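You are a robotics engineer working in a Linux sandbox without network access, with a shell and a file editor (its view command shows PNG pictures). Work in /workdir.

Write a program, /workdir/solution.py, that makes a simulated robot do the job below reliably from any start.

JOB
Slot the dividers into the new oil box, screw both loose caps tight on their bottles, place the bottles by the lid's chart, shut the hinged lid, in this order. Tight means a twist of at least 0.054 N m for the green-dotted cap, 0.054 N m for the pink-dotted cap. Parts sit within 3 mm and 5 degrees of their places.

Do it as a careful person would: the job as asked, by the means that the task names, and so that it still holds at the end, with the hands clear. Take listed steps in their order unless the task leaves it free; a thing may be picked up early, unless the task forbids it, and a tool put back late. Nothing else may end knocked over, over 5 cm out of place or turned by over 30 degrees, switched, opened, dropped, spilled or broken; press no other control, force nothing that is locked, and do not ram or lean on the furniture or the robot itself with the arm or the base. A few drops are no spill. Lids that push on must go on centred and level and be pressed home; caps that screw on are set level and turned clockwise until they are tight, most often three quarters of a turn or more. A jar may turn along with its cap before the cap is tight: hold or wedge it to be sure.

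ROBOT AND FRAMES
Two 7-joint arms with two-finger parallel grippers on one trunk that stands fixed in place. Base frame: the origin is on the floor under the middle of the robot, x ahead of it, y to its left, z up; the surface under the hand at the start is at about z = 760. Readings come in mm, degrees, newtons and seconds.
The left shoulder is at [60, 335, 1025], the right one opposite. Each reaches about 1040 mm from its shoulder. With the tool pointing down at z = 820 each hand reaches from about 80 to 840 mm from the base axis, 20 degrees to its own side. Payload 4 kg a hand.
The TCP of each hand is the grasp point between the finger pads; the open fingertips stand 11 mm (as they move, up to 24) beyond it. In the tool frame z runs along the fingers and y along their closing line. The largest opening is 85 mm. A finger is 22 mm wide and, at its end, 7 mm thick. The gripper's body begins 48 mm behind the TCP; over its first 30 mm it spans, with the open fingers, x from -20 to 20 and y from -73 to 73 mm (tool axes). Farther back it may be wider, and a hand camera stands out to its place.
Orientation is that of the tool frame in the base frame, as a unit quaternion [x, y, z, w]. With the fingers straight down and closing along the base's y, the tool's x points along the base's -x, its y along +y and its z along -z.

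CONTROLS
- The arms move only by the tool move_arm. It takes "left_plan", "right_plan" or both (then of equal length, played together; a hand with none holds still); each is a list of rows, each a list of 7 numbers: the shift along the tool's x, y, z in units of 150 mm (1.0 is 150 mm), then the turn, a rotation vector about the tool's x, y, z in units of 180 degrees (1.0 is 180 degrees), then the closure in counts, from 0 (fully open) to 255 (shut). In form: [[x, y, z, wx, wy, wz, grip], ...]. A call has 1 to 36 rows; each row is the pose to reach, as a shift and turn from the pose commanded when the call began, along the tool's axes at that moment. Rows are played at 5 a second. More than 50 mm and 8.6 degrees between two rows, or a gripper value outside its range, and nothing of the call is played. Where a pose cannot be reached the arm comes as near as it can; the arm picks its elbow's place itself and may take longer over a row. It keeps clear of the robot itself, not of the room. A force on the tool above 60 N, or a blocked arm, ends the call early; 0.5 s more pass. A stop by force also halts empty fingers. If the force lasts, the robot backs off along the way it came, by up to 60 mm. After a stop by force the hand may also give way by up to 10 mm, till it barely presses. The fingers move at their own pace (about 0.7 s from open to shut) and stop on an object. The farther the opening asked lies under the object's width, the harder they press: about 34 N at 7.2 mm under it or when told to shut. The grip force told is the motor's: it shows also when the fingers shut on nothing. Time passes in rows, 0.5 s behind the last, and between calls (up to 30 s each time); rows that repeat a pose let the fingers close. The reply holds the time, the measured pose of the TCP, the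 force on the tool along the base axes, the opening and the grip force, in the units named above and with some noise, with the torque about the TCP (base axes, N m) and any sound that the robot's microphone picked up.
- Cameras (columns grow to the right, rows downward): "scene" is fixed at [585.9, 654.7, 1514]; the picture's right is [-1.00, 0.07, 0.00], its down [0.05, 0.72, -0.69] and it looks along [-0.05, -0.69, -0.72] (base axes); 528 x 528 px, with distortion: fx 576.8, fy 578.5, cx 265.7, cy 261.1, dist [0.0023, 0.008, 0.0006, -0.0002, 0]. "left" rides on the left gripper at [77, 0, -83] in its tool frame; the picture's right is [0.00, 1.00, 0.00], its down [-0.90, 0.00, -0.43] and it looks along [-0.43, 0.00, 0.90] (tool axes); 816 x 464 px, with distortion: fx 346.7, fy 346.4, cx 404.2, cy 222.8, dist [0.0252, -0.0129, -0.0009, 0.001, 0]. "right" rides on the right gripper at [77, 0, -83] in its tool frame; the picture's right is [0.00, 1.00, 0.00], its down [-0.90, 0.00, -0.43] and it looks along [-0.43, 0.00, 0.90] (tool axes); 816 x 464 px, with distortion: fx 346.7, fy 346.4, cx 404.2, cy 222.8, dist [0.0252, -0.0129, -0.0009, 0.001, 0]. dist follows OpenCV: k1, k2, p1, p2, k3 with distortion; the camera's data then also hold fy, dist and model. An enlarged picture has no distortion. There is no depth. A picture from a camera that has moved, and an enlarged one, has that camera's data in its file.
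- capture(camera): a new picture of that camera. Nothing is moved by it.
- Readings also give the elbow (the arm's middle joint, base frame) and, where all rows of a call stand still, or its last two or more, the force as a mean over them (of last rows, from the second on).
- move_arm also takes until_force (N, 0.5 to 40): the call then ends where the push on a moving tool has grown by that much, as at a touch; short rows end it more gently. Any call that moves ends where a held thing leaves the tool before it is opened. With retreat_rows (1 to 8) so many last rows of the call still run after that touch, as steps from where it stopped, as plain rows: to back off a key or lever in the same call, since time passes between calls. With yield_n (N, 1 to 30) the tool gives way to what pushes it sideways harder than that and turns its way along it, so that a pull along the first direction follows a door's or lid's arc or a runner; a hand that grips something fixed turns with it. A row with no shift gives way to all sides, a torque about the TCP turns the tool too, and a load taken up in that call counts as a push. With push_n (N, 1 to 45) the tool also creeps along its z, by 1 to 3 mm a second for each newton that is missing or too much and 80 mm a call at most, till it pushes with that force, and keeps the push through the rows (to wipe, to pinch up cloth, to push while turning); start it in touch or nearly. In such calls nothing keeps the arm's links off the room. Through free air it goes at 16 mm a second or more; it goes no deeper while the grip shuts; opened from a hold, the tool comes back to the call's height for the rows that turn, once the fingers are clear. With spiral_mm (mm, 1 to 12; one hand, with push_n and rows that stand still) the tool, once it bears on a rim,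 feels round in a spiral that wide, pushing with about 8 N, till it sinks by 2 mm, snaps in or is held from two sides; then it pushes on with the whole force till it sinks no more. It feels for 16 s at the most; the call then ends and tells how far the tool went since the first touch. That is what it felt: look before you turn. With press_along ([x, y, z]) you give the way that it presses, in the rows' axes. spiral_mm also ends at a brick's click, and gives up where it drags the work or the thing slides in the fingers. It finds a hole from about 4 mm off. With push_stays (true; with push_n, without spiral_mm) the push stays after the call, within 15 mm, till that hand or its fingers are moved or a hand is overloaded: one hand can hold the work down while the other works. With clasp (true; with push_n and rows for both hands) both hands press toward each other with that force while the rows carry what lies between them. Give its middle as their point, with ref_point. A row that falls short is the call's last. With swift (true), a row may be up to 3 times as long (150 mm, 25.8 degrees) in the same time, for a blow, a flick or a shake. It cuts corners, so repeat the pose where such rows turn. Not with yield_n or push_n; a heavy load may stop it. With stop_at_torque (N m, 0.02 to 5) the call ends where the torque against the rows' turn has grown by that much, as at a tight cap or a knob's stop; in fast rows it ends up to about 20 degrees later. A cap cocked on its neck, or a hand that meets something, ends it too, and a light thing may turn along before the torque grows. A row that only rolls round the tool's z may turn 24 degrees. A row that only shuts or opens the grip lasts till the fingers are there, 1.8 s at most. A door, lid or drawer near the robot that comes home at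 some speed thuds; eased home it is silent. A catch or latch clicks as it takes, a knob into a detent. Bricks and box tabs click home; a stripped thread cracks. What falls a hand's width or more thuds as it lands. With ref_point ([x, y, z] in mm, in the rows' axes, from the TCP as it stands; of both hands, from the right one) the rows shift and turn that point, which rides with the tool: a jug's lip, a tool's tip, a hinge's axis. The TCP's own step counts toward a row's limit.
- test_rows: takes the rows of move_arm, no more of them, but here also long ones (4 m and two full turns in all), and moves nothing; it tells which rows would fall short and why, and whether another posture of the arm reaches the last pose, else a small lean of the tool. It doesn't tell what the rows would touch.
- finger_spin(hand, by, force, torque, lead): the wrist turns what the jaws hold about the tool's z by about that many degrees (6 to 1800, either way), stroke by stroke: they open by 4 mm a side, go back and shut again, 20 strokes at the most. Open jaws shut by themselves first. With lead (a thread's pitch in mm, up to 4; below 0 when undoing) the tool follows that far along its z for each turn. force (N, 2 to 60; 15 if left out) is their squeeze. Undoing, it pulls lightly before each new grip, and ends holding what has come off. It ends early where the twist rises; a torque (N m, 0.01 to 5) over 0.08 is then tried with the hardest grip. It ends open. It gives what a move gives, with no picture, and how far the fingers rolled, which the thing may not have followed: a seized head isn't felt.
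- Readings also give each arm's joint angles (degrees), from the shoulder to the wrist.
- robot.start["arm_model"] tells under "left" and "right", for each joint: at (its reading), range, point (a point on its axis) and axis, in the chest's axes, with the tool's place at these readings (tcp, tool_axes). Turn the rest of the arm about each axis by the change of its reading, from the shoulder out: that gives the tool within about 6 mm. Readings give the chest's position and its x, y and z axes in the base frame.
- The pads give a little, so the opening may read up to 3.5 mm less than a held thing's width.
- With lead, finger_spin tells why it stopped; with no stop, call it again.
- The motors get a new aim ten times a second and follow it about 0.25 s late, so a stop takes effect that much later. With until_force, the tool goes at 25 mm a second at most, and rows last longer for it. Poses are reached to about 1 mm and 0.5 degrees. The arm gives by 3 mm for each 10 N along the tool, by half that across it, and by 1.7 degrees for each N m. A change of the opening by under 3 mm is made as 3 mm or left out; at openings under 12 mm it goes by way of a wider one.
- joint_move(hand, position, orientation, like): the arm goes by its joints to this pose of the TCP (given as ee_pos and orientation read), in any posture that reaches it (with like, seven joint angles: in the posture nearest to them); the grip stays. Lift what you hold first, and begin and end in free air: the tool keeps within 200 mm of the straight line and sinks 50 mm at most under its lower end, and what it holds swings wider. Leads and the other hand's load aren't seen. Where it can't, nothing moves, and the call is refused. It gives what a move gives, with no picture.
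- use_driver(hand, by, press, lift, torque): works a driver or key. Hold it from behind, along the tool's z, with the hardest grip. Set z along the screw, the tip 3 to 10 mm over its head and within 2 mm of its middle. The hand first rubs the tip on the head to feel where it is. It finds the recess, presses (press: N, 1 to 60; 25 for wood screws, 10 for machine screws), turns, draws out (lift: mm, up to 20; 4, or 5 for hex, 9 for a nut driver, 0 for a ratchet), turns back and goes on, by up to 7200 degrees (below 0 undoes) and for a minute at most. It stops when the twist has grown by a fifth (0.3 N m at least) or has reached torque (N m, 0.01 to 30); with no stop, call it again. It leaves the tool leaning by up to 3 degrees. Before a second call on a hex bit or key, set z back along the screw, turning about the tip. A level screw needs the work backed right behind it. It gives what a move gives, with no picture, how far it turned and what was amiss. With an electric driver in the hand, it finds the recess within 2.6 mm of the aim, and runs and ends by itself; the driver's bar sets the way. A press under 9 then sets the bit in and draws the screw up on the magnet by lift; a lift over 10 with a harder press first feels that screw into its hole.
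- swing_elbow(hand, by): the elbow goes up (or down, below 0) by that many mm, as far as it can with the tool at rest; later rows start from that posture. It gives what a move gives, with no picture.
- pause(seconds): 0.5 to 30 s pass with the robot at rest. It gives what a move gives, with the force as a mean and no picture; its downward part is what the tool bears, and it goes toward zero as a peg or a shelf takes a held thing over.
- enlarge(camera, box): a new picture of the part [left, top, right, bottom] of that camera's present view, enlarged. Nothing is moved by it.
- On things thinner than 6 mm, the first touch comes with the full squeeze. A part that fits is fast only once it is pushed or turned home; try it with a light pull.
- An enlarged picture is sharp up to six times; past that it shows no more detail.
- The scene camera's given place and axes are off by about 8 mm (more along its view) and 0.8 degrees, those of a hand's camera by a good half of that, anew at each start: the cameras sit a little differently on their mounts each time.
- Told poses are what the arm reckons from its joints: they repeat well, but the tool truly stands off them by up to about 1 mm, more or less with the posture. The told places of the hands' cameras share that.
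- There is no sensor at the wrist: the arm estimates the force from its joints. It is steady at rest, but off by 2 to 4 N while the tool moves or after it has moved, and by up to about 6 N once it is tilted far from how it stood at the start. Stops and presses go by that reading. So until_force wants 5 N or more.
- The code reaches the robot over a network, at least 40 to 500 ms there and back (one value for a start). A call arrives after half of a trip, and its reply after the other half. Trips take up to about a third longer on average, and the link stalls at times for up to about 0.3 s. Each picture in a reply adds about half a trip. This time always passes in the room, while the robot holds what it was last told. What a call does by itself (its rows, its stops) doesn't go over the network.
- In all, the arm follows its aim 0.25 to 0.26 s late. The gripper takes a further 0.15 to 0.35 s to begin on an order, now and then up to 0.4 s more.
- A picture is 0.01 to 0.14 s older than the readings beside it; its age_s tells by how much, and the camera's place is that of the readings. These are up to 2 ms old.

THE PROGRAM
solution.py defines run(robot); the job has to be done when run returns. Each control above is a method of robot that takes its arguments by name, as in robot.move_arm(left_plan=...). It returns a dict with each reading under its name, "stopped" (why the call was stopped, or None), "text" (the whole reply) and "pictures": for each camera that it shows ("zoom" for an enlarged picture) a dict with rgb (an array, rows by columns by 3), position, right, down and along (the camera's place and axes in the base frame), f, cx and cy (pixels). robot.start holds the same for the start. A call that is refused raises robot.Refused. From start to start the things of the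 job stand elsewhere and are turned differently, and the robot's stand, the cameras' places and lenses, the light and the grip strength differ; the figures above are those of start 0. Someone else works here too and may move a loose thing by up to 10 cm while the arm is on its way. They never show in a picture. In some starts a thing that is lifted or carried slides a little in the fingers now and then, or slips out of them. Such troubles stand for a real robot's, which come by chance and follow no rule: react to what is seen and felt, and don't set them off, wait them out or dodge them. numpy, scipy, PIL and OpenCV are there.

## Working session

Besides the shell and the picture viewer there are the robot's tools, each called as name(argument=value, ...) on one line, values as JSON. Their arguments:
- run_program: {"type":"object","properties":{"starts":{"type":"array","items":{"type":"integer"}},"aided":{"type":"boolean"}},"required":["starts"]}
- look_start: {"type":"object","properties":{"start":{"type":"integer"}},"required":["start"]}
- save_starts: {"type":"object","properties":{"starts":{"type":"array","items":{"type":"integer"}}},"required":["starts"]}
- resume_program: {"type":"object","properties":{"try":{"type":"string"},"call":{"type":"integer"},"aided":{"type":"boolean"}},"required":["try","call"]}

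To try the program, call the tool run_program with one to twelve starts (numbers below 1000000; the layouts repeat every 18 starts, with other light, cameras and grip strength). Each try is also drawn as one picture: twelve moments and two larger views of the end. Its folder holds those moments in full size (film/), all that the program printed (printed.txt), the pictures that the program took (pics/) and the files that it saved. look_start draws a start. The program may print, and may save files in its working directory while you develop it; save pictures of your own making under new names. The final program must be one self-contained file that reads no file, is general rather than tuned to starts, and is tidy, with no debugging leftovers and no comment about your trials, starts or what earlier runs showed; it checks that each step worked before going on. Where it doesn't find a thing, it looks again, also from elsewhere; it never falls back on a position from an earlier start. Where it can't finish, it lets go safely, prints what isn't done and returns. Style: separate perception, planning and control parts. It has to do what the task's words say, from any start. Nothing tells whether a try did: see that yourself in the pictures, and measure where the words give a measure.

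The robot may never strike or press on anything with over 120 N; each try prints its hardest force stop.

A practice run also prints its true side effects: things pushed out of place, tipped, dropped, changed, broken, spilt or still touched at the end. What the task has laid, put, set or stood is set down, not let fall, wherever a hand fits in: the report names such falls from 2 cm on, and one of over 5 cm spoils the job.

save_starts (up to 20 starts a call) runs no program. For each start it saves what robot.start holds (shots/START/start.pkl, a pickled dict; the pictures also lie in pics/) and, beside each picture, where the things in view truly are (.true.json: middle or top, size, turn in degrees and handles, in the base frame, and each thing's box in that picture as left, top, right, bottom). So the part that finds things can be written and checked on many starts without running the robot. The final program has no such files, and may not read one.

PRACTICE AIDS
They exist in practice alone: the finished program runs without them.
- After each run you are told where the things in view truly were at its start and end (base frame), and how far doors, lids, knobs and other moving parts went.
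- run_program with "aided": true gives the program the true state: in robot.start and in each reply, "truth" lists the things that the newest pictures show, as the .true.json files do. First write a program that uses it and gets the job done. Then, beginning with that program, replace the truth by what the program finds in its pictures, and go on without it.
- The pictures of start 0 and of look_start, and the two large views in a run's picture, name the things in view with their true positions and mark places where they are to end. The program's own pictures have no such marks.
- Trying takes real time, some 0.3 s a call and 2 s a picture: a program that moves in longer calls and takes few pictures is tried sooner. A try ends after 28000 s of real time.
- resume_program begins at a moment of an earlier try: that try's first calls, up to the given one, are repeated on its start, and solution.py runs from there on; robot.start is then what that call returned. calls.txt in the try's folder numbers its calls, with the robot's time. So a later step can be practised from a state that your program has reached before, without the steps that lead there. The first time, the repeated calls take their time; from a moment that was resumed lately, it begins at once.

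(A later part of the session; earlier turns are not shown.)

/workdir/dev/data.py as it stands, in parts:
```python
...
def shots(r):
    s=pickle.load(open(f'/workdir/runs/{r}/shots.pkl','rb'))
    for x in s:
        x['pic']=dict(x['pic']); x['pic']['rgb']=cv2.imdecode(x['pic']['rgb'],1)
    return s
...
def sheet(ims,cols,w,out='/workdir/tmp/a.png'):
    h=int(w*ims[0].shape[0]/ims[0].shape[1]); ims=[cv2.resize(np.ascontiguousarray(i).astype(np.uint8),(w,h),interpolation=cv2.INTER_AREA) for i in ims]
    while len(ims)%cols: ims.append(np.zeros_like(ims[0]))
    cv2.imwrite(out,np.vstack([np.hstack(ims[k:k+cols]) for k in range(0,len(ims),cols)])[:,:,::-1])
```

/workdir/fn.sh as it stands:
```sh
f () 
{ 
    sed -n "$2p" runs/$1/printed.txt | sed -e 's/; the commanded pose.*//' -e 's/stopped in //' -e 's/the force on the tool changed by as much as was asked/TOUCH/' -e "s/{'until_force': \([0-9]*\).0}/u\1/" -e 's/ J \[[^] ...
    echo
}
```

```bash
cd /workdir; cat src/20_perception.py | sed -n 330,800p
```

```text
    close = np.abs(misses(numbers)) < 0.8
    support = np.abs(np.vstack([rim.outward for _, rim, _ in sightings])[close, :2]).sum(axis=0)
    return box if np.all(support > 33 * len(views)) else None


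def locate_box(view, guess):
    """The box where it was, or else wherever it now stands in the picture; or None."""
    box = fit_box([view], guess) or fit_box([view], guess, rough=True)
    if box is None:
        guess = spot_box(view)
        box = guess and fit_box([view], guess, rough=True)
    return box


def find_mat(views, box):
    """The mat that the box stands on, or None: it is grey within its outline, and the table is not."""
    sheet = Sheet(box.centre - 450.0, box.centre + 450.0, 2.0)
    least = np.fmin.reduce([saturation(view.colours(sheet.at(MAT_Z))) for view in views])
    grey, best = np.nan_to_num(1.0 - 2.0 * ramp(least, 0.2, 0.5)), (0.7, None)
    for yaw in box.yaw + np.arange(-15.0, 15.5):
        inside = np.min(MAT_HALF - np.abs(sheet.offsets(330.0) @ rotation(yaw * UP)[:2, :2]), axis=-1)
        band = np.sign(inside) * np.maximum(12.0 - np.abs(inside), 0.0)
        score = cv2.filter2D(grey, -1, band / band[band > 0.0].sum(), borderType=cv2.BORDER_CONSTANT)
        if score.max() > best[0]:
            best = (score.max(), Mat(sheet.xy.reshape(-1, 2)[score.argmax()], MAT_HALF, yaw))
    return best[1]


def read_chart(view, box):
    """The colours of the chart's nine dots, by row and column of the box, or None."""
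    turns = np.linspace(0.0, 2 * np.pi, 12, endpoint=False)
    places = list(product(CHART_ROWS, CHART_PITCH * np.array([-1.0, 0.0, 1.0])))

    def dots(angle, radius):
        return [round_edge(box.lid_point(angle, *place, CHART_DEPTH), *box.lid_axes(angle).T[:2], radius, turns)
                for place in places]

    angle, shift, contrast = best_match(
        [view], LID_OPEN + np.arange(-8.0, 8.5), lambda a, _: sum(dots(a, CHART_DOT)[1:], dots(a, CHART_DOT)[0]),
        DOT_FEATURES, 4.0, 1.0)
    colours = np.array([np.median(view.colours(dot.points + shift), axis=0) for dot in dots(angle, 0.55 * CHART_DOT)])
    return colours if contrast > 0.2 and np.isfinite(colours).all() else None


# ---- the dividers ----------------------------------------------------------------------

def divider_outline(divider, eye):
    """The edges of a divider against the mat; of a standing one, its holder may hide the middle."""
    frame, half, edges = divider.axes, divider.half, []
    local = (eye - divider.middle) @ frame
    for axis, *signs in product(range(3), (-1.0, 1.0), (-1.0, 1.0)):
        corner, along = np.insert(signs, axis, 0.0), np.eye(3)[axis] * (half[axis] - 0.8)
        if np.sum(corner * local > half) == 1:
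            edges.append(straight_edge(*(divider.middle + frame @ (corner * half + s * along) for s in (-1.0, 1.0)),
                                       frame @ corner, (3.0, 1.0 if divider.roll else 0.3, 2.0)[axis]))
    edges = sum(edges[1:], edges[0])
    beside_holder = np.abs((edges.points - divider.middle) @ frame[:, 0]) > HOLDER_HALF[0] + 5.0
    return edges if divider.roll else edges.only(beside_holder)


def fit_divider(views, guesses, reach, swing=4.0):
    """The divider that fits the pictures best near one of the guesses, or None."""
    for step in (1.0, 0.3):
        turns = np.arange(-swing, swing + 0.1, 2.0 * step)
        shapes = [replace(guess, yaw=guess.yaw + turn) for guess in guesses for turn in turns]
        divider, shift, contrast = best_match(views, shapes, divider_outline, [views[0].camera.wood], reach, step, 55)
        guesses, reach, swing = [replace(divider, middle=divider.middle + shift)], 1.5, 1.2
    return guesses[0] if contrast > 0.3 else None


def with_notches_read(views, divider):
    """The lying divider, rolled the way that its notches tell."""
    pitch = CELL_PITCH[int(divider.length == SHORT)]
    lines = np.array([[[end * pitch / 2 + slack, 0.0, depth] for depth in range(4, 14)]
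                      for end in (-1, 1) for slack in range(-3, 4)])

    def darkest(side):
        points = divider.middle + lines * [1, 1, side] @ divider.axes.T
        return np.nansum([view.colours(points)[..., 0].mean(axis=1).reshape(2, -1).min(axis=1) for view in views])

    notches_on_top = darkest(1.0) < darkest(-1.0)
    return divider if notches_on_top == (divider.length == LONG) else replace(divider, roll=-divider.roll)


class WoodMap:
    """What one view shows on the mat's plane: 1 for wood not yet accounted for, -1 for no wood."""

    def __init__(self, view, world):
        self.eye, self.low = view.position, world.box.centre - 380.0
        points = Sheet(self.low, self.low + 760.0, 1.0).at(MAT_Z)
        wood = np.nan_to_num(2.0 * view.camera.wood(view.colours(points)) - 1.0)
        self.weights = np.where(world.mat.margin(points) > 3.0, wood, np.minimum(wood, 0.0)).astype(np.float32)
        for block in world.box.blocks(world.lid) + world.holders:
            self.account_for(*block)

    def pixels(self, points):
        rays = points - self.eye
        on_mat = self.eye[:2] + rays[..., :2] * (MAT_Z - self.eye[2]) / rays[..., 2:]
        return (on_mat - self.low)[..., ::-1].astype(np.float32)

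    def account_for(self, middle, frame, half):
        corners = middle + lattice(-half - 1.5, half + 1.5, 200.0) @ frame.T
        cv2.fillConvexPoly(self.weights, cv2.convexHull(self.pixels(corners).round().astype(np.int32)), 0.0)

    def at(self, points):
        return cv2.remap(self.weights, self.pixels(points), None, cv2.INTER_LINEAR)

    def cover(self, middles, frames, halves):
        """For each of many plates, the weights summed over its silhouette, in square mm."""
        face = lattice((-0.97, 0.0, -0.9), (0.97, 0.0, 0.9), 0.13)
        sight = np.einsum("ni,nij->nj", middles - self.eye, frames) / (middles - self.eye)[:, 2:]
        areas = 4.0 * halves.prod(axis=1) * np.abs(sight / halves).sum(axis=1)
        points = middles[:, None] + np.einsum("nij,nkj->nki", frames, face * halves[:, None])
        return areas * self.at(points).mean(axis=1)


def fit_plate(maps, near):
    """The divider, in whatever attitude, that best covers the wood left over near that point; or None."""
    def plates(numbers):
        x, y, z, yaw, length, roll, pitch = numbers
        return (np.c_[x, y, z], Rotation.from_euler("ZYX", np.c_[yaw, pitch, roll], degrees=True).as_matrix(),
                np.c_[length, np.full((len(x), 2), [DIVIDER_THICKNESS, DIVIDER_HEIGHT])] / 2)

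    def cost(numbers):
        middles, frames, halves = plates(numbers)
        sunk = MAT_Z - middles[:, 2] + np.sum(np.abs(frames[:, 2]) * halves, axis=1)
        covered = np.mean([wood_map.cover(middles, frames, halves) for wood_map in maps], axis=0)
        return 200.0 * np.maximum(sunk, 0.0) - 20.0 * np.minimum(sunk, 0.0) - covered

    bounds = [*(near[:2, None] + [-50.0, 50.0]), (MAT_Z, MAT_Z + 30.0),
              (0.0, 180.0), (SHORT, LONG), (-100.0, 100.0), (-12.0, 12.0)]
    best = differential_evolution(cost, bounds, maxiter=120, **GLOBAL_SEARCH)
    return Divider(best.x[:3], *best.x[3:]) if best.fun < -300.0 else None


def refit(views, rough):
    """A roughly known divider, fitted as standing or as lying flat, whichever it nearly does; or None."""
    if 15.0 < abs(rough.roll) < 55.0:
        return None
    roll, height = (0.0, DIVIDER_HEIGHT) if abs(rough.roll) < 45.0 else (90.0, DIVIDER_THICKNESS)
    middle = np.r_[rough.middle[:2], MAT_Z + height / 2]
    exact = fit_divider(views, [Divider(middle, rough.yaw, length, roll) for length in (LONG, SHORT)], 9.0)
    return with_notches_read(views, exact) if roll and exact else exact


def upright_strips(views, world, sheet):
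    """Where wood seems to rise straight up from the mat, as rough dividers."""
    layers = np.array([view.camera.wood(view.colours(sheet.at(MAT_Z + h))) for view in views for h in (8.0, 26.0)])
    wood = (np.nan_to_num(layers, nan=1.0).min(axis=0) > 0.7) & np.isfinite(layers).any(axis=0)
    wood &= world.mat.margin(sheet.at(MAT_Z)) > 3.0
    wood = cv2.morphologyEx(wood.astype(np.uint8), cv2.MORPH_CLOSE, sheet.ring(0.0, 3.0))
    return [Divider(middle, yaw, length) for middle, length, width, yaw in sheet.patches(wood)
            if SHORT - 15.0 < length < LONG + 15.0 and width < 21.0]


def find_dividers(views, world):
    """The dividers outside the box: first those that stand, then fallen ones in the wood that is left over."""
    sheet, dividers = Sheet(world.box.centre - 380.0, world.box.centre + 380.0, 1.0), []
    in_holders = [Divider(middle, azimuth(frame[:, 0]), LONG) for middle, frame, _ in world.holders]
    for rough in upright_strips(views, world, sheet) + in_holders:
        if all(norm(divider.middle[:2] - rough.middle[:2]) > 15.0 for divider in dividers):
            dividers += filter(None, [refit(views, rough)])
    points, maps = sheet.at(MAT_Z + 8.0), [WoodMap(view, world) for view in views]
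    while len(dividers) < 4 - world.seated:
        for wood_map, divider in product(maps, dividers):
            wood_map.account_for(*divider.block)
        left_over = np.mean([wood_map.at(points) for wood_map in maps], axis=0)
        left_over = cv2.GaussianBlur(np.maximum(left_over, 0.0), (0, 0), 9.0)
        rough = fit_plate(maps, points.reshape(-1, 3)[left_over.argmax()])
        if rough is None:
            break
        dividers.append(refit(views, rough) or rough)
    return dividers


def wood_at(view, divider):
    """Whether the picture shows wood all along where the divider is thought to be."""
    line = divider.middle + np.linspace(-0.9, 0.9, 20)[:, None] * divider.half[0] * divider.axes[:, 0]
    return bool(np.nanmean(view.camera.wood(view.colours(line))) > 0.75)


def edge_offset(view, start, end, outward, reach):
    """The shift that takes a straight edge of wood to where it shows; none if it does not show."""
    _, fall, normals = trace(view, straight_edge(start, end, outward, 0.3), woodiness, reach)
    if np.median(fall) > 0.4:
        return outward * np.median(normals @ (view.position - start) / (normals @ outward))
    return np.zeros(3)


def end_offset(view, end, along):
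    """How far off the end of a held divider is, told by the corner of it that stands out in the picture."""
    across = np.cross(UP, along) * np.sign((end - view.position) @ np.cross(UP, along))
    depth, inward = (DIVIDER_HEIGHT - 3.0, UP) if (view.position - end) @ along > 0 else (3.0, -along)
    corner = end - depth * UP
    shift = edge_offset(view, corner - 0.6 * across, corner + 0.6 * across, along, 6.0)
    flank = corner + shift + DIVIDER_THICKNESS / 2 * across
    return shift + edge_offset(view, flank + inward, flank + 9.0 * inward, across, 2.5)


# ---- bottles and caps ------------------------------------------------------------------

def can_stand(world, point):
    """Whether there is ground at that point, with room for a thing, in the part of the table that matters."""
    box = world.box
    if np.all(np.abs(box.local(point)[:2]) < BOX_HALF + 7.0):
        return any(norm(point - box.cell(number)) < 8.0 and point[2] == FLOOR_Z for number in range(9))
    margin = world.mat.margin(point)
    return point[2] == (MAT_Z if margin > -6.0 else TABLE_Z) and margin > -190.0 and not box.behind(point)


def survey_sheet(box, step):
    return Sheet(box.centre + [-260.0, -180.0], box.centre + [200.0, 470.0], step)


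def peaks(scores, least, span):
    """Where the scores have a peak higher than that, the highest first."""
    smooth = cv2.GaussianBlur(np.maximum(scores, 0.0), (0, 0), 1.5) * (scores > least)
    highest = (smooth > 0.0) & (smooth == maximum_filter(smooth, span))
    return sorted(zip(*np.nonzero(highest)), key=lambda index: -scores[index])


def item_scores(colours, sheet, kind):
    """For each point of a rectified picture, how well it passes for the top of such an item.

    A cap shows a white ring round a dot, an open bottle a white disc in dark glass, and a
    lying cap or bottle a white patch with nothing white around it.
    """
    if kind == "lying":
        around = mean_over(paleness(colours), sheet.ring(16.0, 18.0))
        return sheet.least(paleness(colours), 0.0, 6.5) - np.fmax(around, 0.8)
    if kind == "open":
        return sheet.least(paleness(colours), 0.0, 5.5) + np.minimum(sheet.least(-paleness(colours), 9.0, 10.0), -0.6)
    white, grey = (sheet.least(image, 8.6, 9.6) - mean_over(image, sheet.ring(0.0, 7.0))
                   for image in (whiteness(colours), greyness(colours)))
    return np.nan_to_num(np.minimum(np.maximum(white, grey), sheet.least(whiteness(colours), 8.6, 9.6) - 0.5))


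def sightings_of_items(view, world):
    """Where one view seems to show an item: its score, its kind and the point of the ground under it."""
    sheet, found = survey_sheet(world.box, 1.0), []
    for kind, height, least in (*((*pair, 0.12) for pair in HEIGHT.items()), ("lying", 20.0, 0.4)):
        points = sheet.at(MAT_Z - 3.0 + height)
        scores = item_scores(view.colours(points), sheet, kind)
        for index, ground in product(peaks(scores, least, 15), (TABLE_Z, MAT_Z, FLOOR_Z)[:2 + (kind == "bottle")]):
            ray = points[index] - view.position
            point = np.r_[view.position[:2] + ray[:2] * (ground + height - view.position[2]) / ray[2], ground]
            doubted = kind != "lying" and any(norm(point - place) < 5.0 for place in world.doubted)
            if can_stand(world, point) and not doubted:
                found.append((scores[index], kind, point))
    return found


def top_outline(item, _):
    """The edge of the dropper in an open bottle, of the dot on a cap, or of an overturned cap's mouth."""
    radius = DROPPER_RADIUS if item.kind == "open" else DOT_RADIUS if item.upright else MOUTH_RADIUS
    return round_edge(item.middle + HEIGHT[item.kind] / 2 * UP, *np.eye(3)[:2], radius, np.arange(32) * np.pi / 16)


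def lying_outline(item, eye):
    """The edges of the white of a lying item's cap: its sides, its ends, and the dot or mouth that is in sight."""
    middle, half = item.top - HEIGHT["cap"] / 2 * item.axis, HEIGHT["cap"] / 2
    side = unit(np.cross(item.axis, eye - middle))
    span = (half - 2.0) * item.axis
    edges = [straight_edge(middle + CAP_RADIUS * out - span, middle + CAP_RADIUS * out + span, out, 1.5)
             for out in (-side, side)]
    for way in (item.axis, -item.axis):
        face = middle + half * way, np.cross(side, item.axis), side
        end = round_edge(*face, CAP_RADIUS - 0.7, np.linspace(-1.0, 1.0, 9))
        edges.append(replace(end, outward=np.tile(way, (9, 1))))
        if unit(eye - middle) @ way > 0.25 and (item.kind == "cap" or way is item.axis):
            disc = round_edge(*face, (DOT_RADIUS + MOUTH_RADIUS) / 2, np.linspace(-2.4, 2.4, 13))
            edges.append(replace(disc, outward=-disc.outward))
    return sum(edges[1:], edges[0])


def lying_item(kind, cap_middle, yaw):
    return Item(kind, cap_middle - (HEIGHT[kind] - HEIGHT["cap"] / 2) * heading(yaw), heading(yaw))


def fit_item(views, item, reach, swing=9.0):
    """The item fitted to the pictures near where it was, or None."""
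    features = [paleness] if item.lying or item.kind == "open" else DOT_FEATURES
    outline, share = (lying_outline, 55) if item.lying else (top_outline, 75)
    for step in (1.0, 0.25):
        shapes = [item]
        if item.lying:
            middle = item.top - HEIGHT["cap"] / 2 * item.axis
            turns = np.arange(-swing, swing + 0.1, 6.0 * step)
            shapes = [lying_item(item.kind, middle, azimuth(item.axis) + turn) for turn in turns]
        shape, shift, contrast = best_match(views, shapes, outline, features, reach, step, share)
        item, reach, swing = replace(item, base=shape.base + shift, axis=shape.axis), 1.0, 4.5
    return item if contrast > 0.15 else None


def disc_colour(view, middle, axis):
    first, second = np.linalg.svd(axis[None])[2][1:]
    rings = [round_edge(middle, first, second, radius, np.arange(8) * np.pi / 4).points for radius in (2.5, 5.0)]
    return np.median(view.colours(np.vstack(rings)), axis=0)


def label_colour(views, bottle):
    """The colour of the label, from the view that shows the most of it."""
    for view in sorted(views, key=lambda view: abs(unit(view.position - bottle.base) @ bottle.axis)):
        side = unit(np.cross(bottle.axis, view.position - bottle.base))
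        arc = round_edge(bottle.base, np.cross(side, bottle.axis), side, BODY_RADIUS, np.linspace(-0.8, 0.8, 7)).points
        colour = np.median(view.colours(np.vstack([arc + h * bottle.axis for h in range(12, 27, 3)])), axis=0)
        if np.isfinite(colour).all():
            return colour
    return None


def read_standing(views, kind, base):
    """The upright item, or overturned cap, on which the views agree; or None."""
    views = [view for view in views if np.isfinite(disc_colour(view, base + HEIGHT[kind] * UP, UP)).all()]
    fits = [(view, fit_item([view], Item(kind, base, UP), 4.0)) for view in views]
    fits = [(view, fit.base, disc_colour(view, fit.top, UP)) for view, fit in fits if fit is not None]
    fits = [fit for fit in fits if norm(tint(fit[2]) - tint(np.median([other[2] for other in fits], axis=0))) < 0.2]
    if len(fits) < 2 or (kind == "bottle" and 2 * len(fits) <= len(views)):
        return None
    views, bases, colours = zip(*fits)
    item = Item(kind, np.mean(bases, axis=0), UP, np.median(colours, axis=0))
    if kind == "open":
        return replace(item, colour=label_colour(views, item))
    return Item(kind, item.top, -UP) if kind == "cap" and not is_dot(item.colour) else item


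def strips_around(views, point, span, feature):
    """A feature on strips as wide as a bottle, and by how much it is less beside them: for each view,
    for every five degrees round the point, and for each distance from it in that span."""
    spots = np.array(list(product(np.arange(*span, 1.5), (-18.0, -6.0, -2.0, 2.0, 6.0, 18.0), [0.0])))
    spots = point + spots @ rotation(np.outer(np.arange(0.0, -360.0, -5.0), UP))
    values = np.nan_to_num([feature(view.colours(spots)) for view in views]).reshape(len(views), 72, -1, 6)
    inside = values[..., 1:-1].mean(axis=3)
    return np.array([inside, inside - values[..., [0, -1]].mean(axis=3)])


def read_lying(views, point, chart):
    """The lying item whose cap is over that point of the ground, or None. A loose cap may point either way.

    A bottle shows a shoulder of glass, a label in one of the chart's colours, and its sides there or at its foot.
    """
    over = point + 22.0 * UP
    shoulder, foot = (strips_around(views, over, span, amber)[1].max(axis=2).mean(axis=0)
                      for span in ((12.0, 19.0), (45.0, 56.0)))
    label, sides = np.max([strips_around(views, over, (27.0, 40.0), partial(likeness, colour=colour)).mean(axis=(1, 3))
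                           for colour in chart], axis=0)
    body = gaussian_filter1d(np.min([shoulder, label, np.maximum(sides, foot)], axis=0), 1.0, mode="wrap")
    if body.max() > 0.42:
        bottle = fit_item(views, lying_item("bottle", point + BODY_RADIUS * UP, 5.0 * body.argmax() + 180.0), 4.0, 24.0)
        return bottle and replace(bottle, colour=label_colour(views, bottle))
    return fit_item(views, lying_item("cap", point + CAP_RADIUS * UP, 0.0), 4.0, 90.0)


def read_ends(view, cap):
    """The lying cap, turned the right way round by whether the end in sight has the dot or the mouth; or None."""
    cap = fit_item([view], cap, 7.0, 24.0)
    if cap is None:
        return None
    near = cap.axis * np.sign((view.position - cap.middle) @ cap.axis)
    dotted = is_dot(disc_colour(view, cap.middle + HEIGHT["cap"] / 2 * near, near))
    return lying_item("cap", cap.middle, azimuth(near if dotted else -near))


def bottle_pattern():
    """Points on and beside a bottle, as height, radius and angle from the side that is seen, and for
    each how much it counts that it is white, and that it has the bottle's own colour."""
    arc, sides = np.linspace(-1.2, 1.2, 5), (-np.pi / 2, np.pi / 2)
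    groups = [((45.0, 51.5, 58.0), [CAP_RADIUS], arc, 1.0, 0.0),                # the cap
              ((46.0, 51.5, 57.0), [CAP_RADIUS + 2.5], sides, -0.5, 0.0),       # beside it
              ((40.0, 63.0), [CAP_RADIUS], arc[1:4], -0.5, 0.0),                # under and over it
              ([60.0], [5.5], np.arange(6.0), 0.0, 0.3),                        # its dot
              ((8.0, 14.0, 22.0, 28.0), [BODY_RADIUS], arc, 0.0, 1.0),          # the label
              ((8.0, 18.0, 28.0), [BODY_RADIUS + 2.5], sides, 0.0, -0.5),       # beside it
              ((2.0, 34.0), [BODY_RADIUS], arc[1:4], 0.0, -0.5)]                # under and over it
    return np.array([[*point, *np.divide(group[3:], np.prod([len(part) for part in group[:3]]))]
                     for group in groups for point in product(*group[:3])]).T


def fit_leaning(views, eye, seen, colour):
    """The bottle of that colour, in whatever attitude, whose cap lies near the line from the eye to
    the point seen; and how well it fits."""
    height, radius, angle, as_white, as_coloured = bottle_pattern()
    pattern = np.c_[height, radius * np.cos(angle), radius * np.sin(angle)]

    def bottles(numbers):
        x, y, z, yaw, tilt = numbers
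        along = Rotation.from_euler("ZY", np.c_[yaw, tilt], degrees=True).apply(UP)
        return eye + np.outer((z - eye[2]) / (seen - eye)[2], seen - eye) + np.c_[x, y, 0.0 * z], along

    def cost(numbers):
        tops, along = bottles(numbers)
        bases, scores = tops - HEIGHT["bottle"] * along, []
        for view in views:
            side = unit(np.cross(along, view.position - bases))
            frames = np.stack([along, np.cross(side, along), side], axis=1)
            colours = view.colours(bases[:, None] + pattern @ frames)
            white = np.nan_to_num(ramp(paleness(colours), 0.8, 1.4))
            scores.append(white @ as_white + likeness(colours, colour) @ as_coloured)
        return np.maximum(TABLE_Z - bases[:, 2], 0.0) - np.mean(scores, axis=0)

    bounds = [(-14.0, 14.0), (-14.0, 14.0), (TABLE_Z + 8.0, RIM_Z + 64.0), (-180.0, 180.0), (0.0, 130.0)]
    best = differential_evolution(cost, bounds, maxiter=70, popsize=24, **GLOBAL_SEARCH)
    (top,), (along,) = bottles(best.x[:, None])
    along = along if along[2] < 0.98 else UP
    return -best.fun, Item("bottle", top - HEIGHT["bottle"] * along, along, colour)


def find_stray_bottle(views, world, colour):
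    """The bottle of that colour, wherever and however it has come to rest; or None.

    The search starts from white patches near that colour that are no known bottle's.
    """
    sheet, fits = survey_sheet(world.box, 1.5), []
    points = sheet.at(RIM_Z)
    for view in views:
        colours, rays = view.colours(points), unit(points - view.position)
        near = maximum_filter(mean_over(likeness(colours, colour), sheet.ring(0.0, 6.0)), 55)
        scores = np.nan_to_num(sheet.least(paleness(colours), 0.0, 5.0) * near)
        for bottle in world.bottles:
            scores[norm(np.cross(rays, bottle.top - 6.0 * bottle.axis - view.position)) < 13.0] = 0.0
        fits += [fit_leaning(views, view.position, points[index], colour) for index in peaks(scores, 0.3, 15)[:3]]
    score, bottle = max(fits, key=lambda fit: fit[0], default=(0.0, None))
    return bottle if score > 0.95 else None


def is_cap_of(item, bottle):
    """Whether what was taken for a loose cap is the one on that bottle."""
    return item.kind == "cap" and norm((item.middle - bottle.top + HEIGHT["cap"] / 2 * bottle.axis)[:2]) < 15.0


def find_items(views, sightings, chart):
    """The bottles and caps among the sightings, a list for each view, that bear a closer look."""
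    items, tried = [], []
    for _, kind, point in sorted(sum(sightings, []), key=lambda sighting: (sighting[1] == "lying", -sighting[0])):
        if (any(norm((item.top - point)[:2]) < 19.0 for item in items)
                or any(k == kind and norm(p - point) < 4.0 for k, p in tried)):
            continue
        tried.append((kind, point))
        if kind == "lying":
            showing = {view: p for view, seen in zip(views, sightings) for _, k, p in seen
                       if k == kind and norm(p - point) < 9.0}
            item = None
            if len(showing) > 1:
                item = read_lying(list(showing), np.mean(list(showing.values()), axis=0), chart)
        else:
            item = read_standing(views, kind, point)
        if item is not None:
            items.append(item)
    bodies = [item.base + height * item.axis for item in items if item.lying and item.kind != "cap"
              for height in (8.0, 20.0, 32.0)]
    return [item for item in items
            if item.lying or all(norm((item.base - body)[:2]) > item.radius + 8.0 for body in bodies)]


def all_counted(items, spare):
    """Whether there are nine bottles with their numbers, a cap for each open one, and at most that many to spare."""
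    kinds, numbers = Counter(item.kind for item in items), [item.number for item in items if item.kind != "cap"]
    return len(numbers) == 9 and None not in numbers and 0 <= kinds["cap"] - kinds["open"] <= spare


def name_items(items, chart):
    """Gives each item whose colour shows the number of its dot on the chart."""
    def match(things, numbers):
        things = [thing for thing in things if thing.colour is not None]
        costs = np.array([[norm(tint(thing.colour) - tint(chart[number])) for number in numbers] for thing in things])
        for k, choice in zip(*linear_sum_assignment(costs.reshape(len(things), len(numbers)))):
            things[k].number = numbers[choice]

    match([item for item in items if item.kind != "cap"], range(len(chart)))
    match([item for item in items if item.kind == "cap"],
          [item.number for item in items if item.kind == "open" and item.number is not None])
```

```bash
cd /workdir; . ./fn.sh; f 035_start706 340,425 260 | grep -v "HELD"
```

```text
=> locate_box box[540.0, 80.4]@0.14 0.0s
  shot 52 survey_items
  shot 53 survey_items
  l 250 move 7  [515.2, 365.1, 1153.7] 0 3 -8 F [-0.6, -1.0, 1.5] w 0.0 36 t 397.8 
  shot 54 survey_items
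=> fit_box box[540.7, 80.2]@0.10 0.0s
=> locate_box box[540.7, 80.2]@0.10 0.0s
  shot 55 survey_items
  shot 56 survey_items
=> find_items 10 0.3s
=> name_items [bottle#0[610.1, 259.1, 769.0] bottle#2[550.2, 201.0, 769.0] bottle#3[493.4, 250.4, 769.0] bottle#4[550.2, 316.9, 769.0] bottle#5[402.7, 336.5, 769.0] bottle#6[610.3, 205.0, 769.0] bottle#8[550.2, 262.9, 769.0] cap#None[648.3, 426.9, 770.5] ax-80
  l 257 move 13  [435.3, 204.1, 1143.1] 90 11 -5 F [-0.8, 0.8, 1.6] w 0.0 36 t 405.7 
  shot 57 survey_items
=> fit_box None 0.0s
=> fit_box None 0.0s
=> locate_box None 2.0s
  shot 58 survey_items
  shot 59 survey_items
=> find_items 10 1.6s
=> name_items [bottle#0[610.0, 259.2, 769.0] bottle#2[550.1, 201.2, 769.0] bottle#3[493.2, 250.7, 769.0] bottle#4[550.1, 317.1, 769.0] bottle#5[402.3, 336.7, 769.0] bottle#6[610.0, 205.2, 769.0] bottle#8[550.0, 263.1, 769.0] cap#None[648.3, 426.9, 770.5] ax-80
  l 264 move 15  [407.3, 11.2, 1137.4] 0 20 15 F [0.0, -0.7, 1.0] w 0.0 36 t 417.3 
  shot 60 survey_items
=> fit_box box[540.1, 80.5]@0.06 0.0s
=> locate_box box[540.1, 80.5]@0.06 0.0s
  shot 61 survey_items
  shot 62 survey_items
=> find_items 10 2.4s
=> name_items [bottle#0[609.9, 259.1, 769.0] bottle#2[550.0, 201.1, 769.0] bottle#3[493.2, 250.6, 769.0] bottle#4[550.0, 317.0, 769.0] bottle#5[402.2, 336.5, 769.0] bottle#6[610.0, 205.2, 769.0] bottle#8[549.9, 263.0, 769.0] cap#None[649.1, 427.5, 770.5] ax-82
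=> find_stray_bottle None 6.1s
  l 271 move 12  [463.2, 486.5, 1145.8] 0 11 -16 F [0.3, -0.7, 1.1] w 0.0 36 t 433.5 
  shot 63 survey_items
=> fit_box box[540.5, 80.2]@-0.05 0.0s
=> locate_box box[540.5, 80.2]@-0.05 0.0s
  shot 64 survey_items
  shot 65 survey_items
=> find_items 10 4.0s
=> name_items [bottle#0[610.0, 259.1, 769.0] bottle#2[550.1, 201.1, 769.0] bottle#3[493.3, 250.6, 769.0] bottle#4[550.1, 317.0, 769.0] bottle#5[402.3, 336.6, 769.0] bottle#6[610.1, 205.1, 769.0] bottle#8[550.0, 263.0, 769.0] cap#None[648.9, 426.9, 770.5] ax-81
=> find_stray_bottle None 9.7s
  l 278 move 7  [533.9, 250.4, 1155.6] 0 -0 -1 F [-0.3, -0.9, -0.1] w 0.0 36 t 454.4 
  shot 66 survey_items
=> fit_box box[540.5, 80.0]@0.22 0.0s
=> locate_box box[540.5, 80.0]@0.22 0.0s
  shot 67 survey_items
  shot 68 survey_items
=> find_items 10 5.8s
=> name_items [bottle#0[610.0, 259.1, 769.0] bottle#2[550.1, 201.1, 769.0] bottle#3[493.3, 250.6, 769.0] bottle#4[550.1, 316.8, 769.0] bottle#5[402.4, 336.6, 769.0] bottle#6[610.1, 205.0, 769.0] bottle#8[550.0, 263.0, 769.0] cap#None[648.4, 427.2, 770.5] ax-80
=> find_stray_bottle None 14.7s
Setback: not all bottles and caps are in sight
== let_go left
  l 285 move 8  [500.1, 458.6, 1050.7] 0 -0 0 F [0.5, 0.1, 1.5] w 0.0 36 t 482.2 
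== let_go right
  l 286 move 11  [452.8, 120.6, 1141.4] -0 13 8 F [-2.0, -1.0, 1.6] w 0.0 36 t 485.3 
  shot 69 survey_items
=> fit_box box[539.5, 80.2]@0.28 0.0s
=> locate_box box[539.5, 80.2]@0.28 0.0s
  shot 70 survey_items
  shot 71 survey_items
  l 293 move 7  [514.4, 364.6, 1152.2] 0 3 -9 F [-0.8, -0.9, 0.8] w 0.0 36 t 492.4 
  shot 72 survey_items
=> fit_box box[540.5, 80.4]@0.17 0.0s
=> locate_box box[540.5, 80.4]@0.17 0.0s
  shot 73 survey_items
  shot 74 survey_items
=> find_items 10 0.3s
=> name_items [bottle#0[609.9, 259.0, 769.0] bottle#1[402.6, 336.6, 769.0] bottle#2[550.0, 201.1, 769.0] bottle#3[493.4, 250.5, 769.0] bottle#4[549.9, 316.9, 769.0] bottle#6[610.0, 205.0, 769.0] bottle#8[550.0, 262.9, 769.0] cap#None[648.0, 427.1, 770.5] ax-78
  l 300 move 13  [435.6, 204.5, 1144.0] 90 11 -4 F [-0.1, -0.9, 0.9] w 0.0 36 t 500.3 
  shot 75 survey_items
=> fit_box None 0.0s
=> fit_box None 0.0s
=> locate_box None 1.9s
  shot 76 survey_items
  shot 77 survey_items
=> find_items 10 0.8s
=> name_items [bottle#0[610.0, 259.3, 769.0] bottle#1[402.4, 336.8, 769.0] bottle#2[550.1, 201.3, 769.0] bottle#3[493.4, 250.8, 769.0] bottle#4[550.0, 317.1, 769.0] bottle#6[610.0, 205.3, 769.0] bottle#8[550.1, 263.2, 769.0] cap#None[648.0, 427.1, 770.5] ax-78
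  l 307 move 15  [406.3, 12.3, 1136.9] 0 21 14 F [-0.5, -1.2, 0.8] w 0.0 36 t 511.6 
  shot 78 survey_items
=> fit_box box[540.2, 80.4]@0.14 0.0s
=> locate_box box[540.2, 80.4]@0.14 0.0s
  shot 79 survey_items
  shot 80 survey_items
=> find_items 10 2.1s
=> name_items [bottle#0[609.9, 259.1, 769.0] bottle#1[402.4, 336.6, 769.0] bottle#2[550.1, 201.1, 769.0] bottle#3[493.3, 250.7, 769.0] bottle#4[550.0, 316.9, 769.0] bottle#6[610.0, 205.2, 769.0] bottle#8[550.0, 263.0, 769.0] cap#None[648.6, 427.7, 770.5] ax-80
=> find_stray_bottle bottle#None[660.5, 367.0, 775.0] ax102 tilt94 6.4s
== tighten bottle#3[493.3, 250.7, 769.0] [493.29, 250.65, 837.0, -15.0, 0.0, 0.0]
  l 314 move 13  [499.6, 461.0, 1050.2] -0 -0 -0 F [-0.5, -2.2, 1.2] w 0.0 37 t 527.9 
  test right every row is in reach
```

```bash
cd /workdir; . ./fn.sh; grep -n "name_items" runs/035_start706/printed.txt | cut -c1-30,280-520 | head -30; ls runs/035_start706/pics | sed -n 40,70p; cat dev/data.py; cat dev/t_lying.py
```

```text
235:=> name_items [bottle#0[605, 177.8, 760.0] open#3[490.2, 258.8, 769.0] open#7[497.0, 189.9, 769.0]] 0.0s
244:=> name_items [bottle#0[603, 178.1, 760.0] open#3[490.0, 259.0, 769.0] open#7[497.0, 190.2, 769.0]] 0.0s
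286:=> name_items [bottle#0[618, 760.0] open#3[490.4, 258.8, 769.0] open#7[497.1, 190.0, 769.0]] 0.0s
350:=> name_items [bottle#0[6177.8, 760.0] open#7[497.2, 189.8, 769.0]] 0.0s
359:=> name_items [bottle#0[6178.0, 760.0] open#7[497.0, 190.2, 769.0]] 0.0s
367:=> name_items [bottle#0[6077.9, 760.0] open#7[497.0, 190.1, 769.0]] 0.0s
376:=> name_items [bottle#0[6177.9, 760.0] open#7[497.1, 190.1, 769.0]] 0.0s
385:=> name_items [bottle#0[6177.8, 760.0] open#7[497.2, 190.1, 769.0]] 0.0s
404:=> name_items [bottle#0[6077.9, 760.0] open#7[497.1, 189.9, 769.0]] 0.0s
413:=> name_items [bottle#0[6178.1, 760.0] open#7[497.1, 190.3, 769.0]] 0.0s
421:=> name_items [bottle#0[6078.1, 760.0] open#7[497.1, 190.1, 769.0]] 0.0s
482:=> name_items [bottle#0[6177.6, 760.0] open#7[497.0, 189.7, 769.0]] 0.0s
491:=> name_items [bottle#0[6078.0, 760.0] open#7[497.0, 190.2, 769.0]] 0.0s
499:=> name_items [bottle#0[6078.0, 760.0] open#7[496.9, 190.1, 769.0]] 0.0s
563:=> name_items [bottle#0[611, 770.5] ax-78] 0.0s
572:=> name_items [bottle#0[613, 770.5] ax-78] 0.0s
580:=> name_items [bottle#0[616, 770.5] ax-80] 0.0s
589:=> name_items [bottle#0[616, 770.5] ax-80] 0.0s
649:=> name_items [bottle#0[60, 263.0, 769.0]] 0.0s
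664:=> name_items [bottle#0[619, 770.5] ax-80] 0.0s
673:=> name_items [bottle#0[61, 262.9, 769.0]] 0.0s
713:=> name_items [bottle#0[61 262.6, 769.0]] 0.0s
750:=> name_items [bottle#0[61 262.9, 769.0]] 0.0s
787:=> name_items [bottle#0[61 770.5] ax-78] 0.0s
796:=> name_items [bottle#0[61 770.5] ax-78] 0.0s
804:=> name_items [bottle#0[61 770.5] ax-80] 0.0s
813:=> name_items [bottle#0[61 770.5] ax-80] 0.0s
822:=> name_items [bottle#0[61 770.5] ax-80] 0.0s
841:=> name_items [bottle#0[61 770.5] ax-80] 0.0s
850:=> name_items [bottle#0[60263.0, 769.0]] 0.0s
069_right.png
073_zoom.json
073_zoom.png
075_right.json
075_right.png
079_right.json
079_right.png
089_right.json
089_right.png
091_zoom.json
091_zoom.png
107_right.json
107_right.png
117_right.json
117_right.png
119_zoom.json
119_zoom.png
135_right.json
135_right.png
144_right.json
144_right.png
146_zoom.json
146_zoom.png
162_right.json
162_right.png
171_right.json
171_right.png
173_zoom.json
173_zoom.png
189_left.json
189_left.png
import pickle,cv2,numpy as np,glob,os
def shots(r):
    s=pickle.load(open(f'/workdir/runs/{r}/shots.pkl','rb'))
    for x in s:
        x['pic']=dict(x['pic']); x['pic']['rgb']=cv2.imdecode(x['pic']['rgb'],1)
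    return s
def runs(*pre): return [p.split('/')[-2] for p in sorted(glob.glob('/workdir/runs/*/shots.pkl')) if not pre or p.split('/')[-2][:3] in pre]
def sheet(ims,cols,w,out='/workdir/tmp/a.png'):
    h=int(w*ims[0].shape[0]/ims[0].shape[1]); ims=[cv2.resize(np.ascontiguousarray(i).astype(np.uint8),(w,h),interpolation=cv2.INTER_AREA) for i in ims]
    while len(ims)%cols: ims.append(np.zeros_like(ims[0]))
    cv2.imwrite(out,np.vstack([np.hstack(ims[k:k+cols]) for k in range(0,len(ims),cols)])[:,:,::-1])
from mk_lying import *
D=sum((pickle.load(open(f'/workdir/tmp/lying{k}.pkl','rb')) for k in (0,1)),[])
for d in D:
    vs=[]
    for v in d['views']:
        p=Patch.__new__(Patch); vars(p).update(v); p.im=p.im.astype(np.float32); vs.append(p)
    d['views']=vs; d['cls']='none'; d['yaw']=None; P_=d['point']
    for t in d['truth']:
        c=np.array(t['centre'],float)
        if 'oil' in t['name'] and t['tilt']>20:
            for s in (1,-1):
                a=heading(t['yaw']+90)*s
                if norm((c+22*a-P_)[:2])<9: d['cls']='bottle' if abs(t['tilt']-90)<6 and c[2]<786 else 'lean'; d['yaw']=azimuth(a); d['name']=t['name']; d['err']=(c+22*a-P_)[:2]
    if d['cls']=='none':
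        for t in d['truth']:
            if 'cap' in t['name'] and abs(t['tilt']-90)<10 and norm((np.array(t['centre'])-P_)[:2])<9: d['cls']='cap'
Patch.colours=lambda s,pts: cv2.remap(s.im,(lambda q:q.reshape(-1,*q.shape[-2:]))(((s.position[:2]+(pts-s.position)[...,:2]*(788-s.position[2])/(pts-s.position)[...,2:]-s.low)/0.6)[...,::-1].astype(np.float32)),None,cv2.INTER_LINEAR,borderMode=cv2.BORDER_CONSTANT,borderValue=(np.nan,)*3).reshape(pts.shape)
if __name__=='__main__':
    print(Counter(d['cls'] for d in D)); print(Counter(d.get('name') for d in D if d['cls']=='bottle')); print(np.abs([d['err'] for d in D if d['cls']=='bottle']).max(0))
    res=Counter()
    for d in D:
        r=read_lying(d['views'],d['point'],*[d['chart']][:read_lying.__code__.co_argcount-2]); k=(d['cls'],r and r.kind)
        if k==('bottle','bottle') and abs(wrap(azimuth(r.axis)-d['yaw']))>12: k=('bottle','wrongyaw')
        res[k]+=1
        if k[0] in('bottle','cap') and k[0]!=k[1] or k==('none','bottle'): print(d['run'],d['k'],len(d['views']),d['point'].round(),d.get('name'),k)
    print(res)
```

```bash
cd /workdir/dev; cat > /tmp/v.py <<'E'
from data import *
s=shots('035_start706')
print([(k,x.get('tag'),x['pic']['rgb'].shape) for k,x in enumerate(s)][50:60], s[0].keys())
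ims=[s[k]['pic']['rgb'] for k in (54,55,56,57,63,66)]
sheet([cv2.resize(i,(816,464)) for i in ims],2,816)
E
PYTHONPATH=.:$PYTHONPATH python /tmp/v.py; grep -n "^   *TRUE\|truly" ../runs/035_start706/printed.txt | grep -i "jasmine\|mandarin" | head -12
```

```text
[(50, 'look_closely', (459, 816, 3)), (51, 'survey_items', (464, 816, 3)), (52, 'survey_items', (459, 816, 3)), (53, 'survey_items', (459, 816, 3)), (54, 'survey_items', (464, 816, 3)), (55, 'survey_items', (459, 816, 3)), (56, 'survey_items', (459, 816, 3)), (57, 'survey_items', (464, 816, 3)), (58, 'survey_items', (459, 816, 3)), (59, 'survey_items', (459, 816, 3))] dict_keys(['tag', 'hand', 'pic', 'truth', 'pose', 'width', 'target', 't', 'mount', 'grey', 'box', 'mat'])
1018:      TRUE mandarin oil bottle [402.0, 337.0, 808.0] -60.0 1
1021:      TRUE mandarin oil bottle [501.0, 80.0, 852.0] -104.0 1
1024:      TRUE mandarin oil bottle [500.0, 80.0, 804.0] -104.0 1
1053:      TRUE jasmine oil bottle [653.0, 397.0, 782.0] -168.0 90
1056:      TRUE jasmine oil bottle [625.0, 328.0, 814.0] 156.0 1
1059:      TRUE jasmine oil bottle [626.0, 328.0, 799.0] 156.0 1
1091:      TRUE jasmine oil bottle [626.0, 327.0, 809.0] 156.0 1
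1094:      TRUE jasmine oil bottle [540.0, 116.0, 853.0] 111.0 0
1097:      TRUE jasmine oil bottle [540.0, 116.0, 804.0] 111.0 0
```

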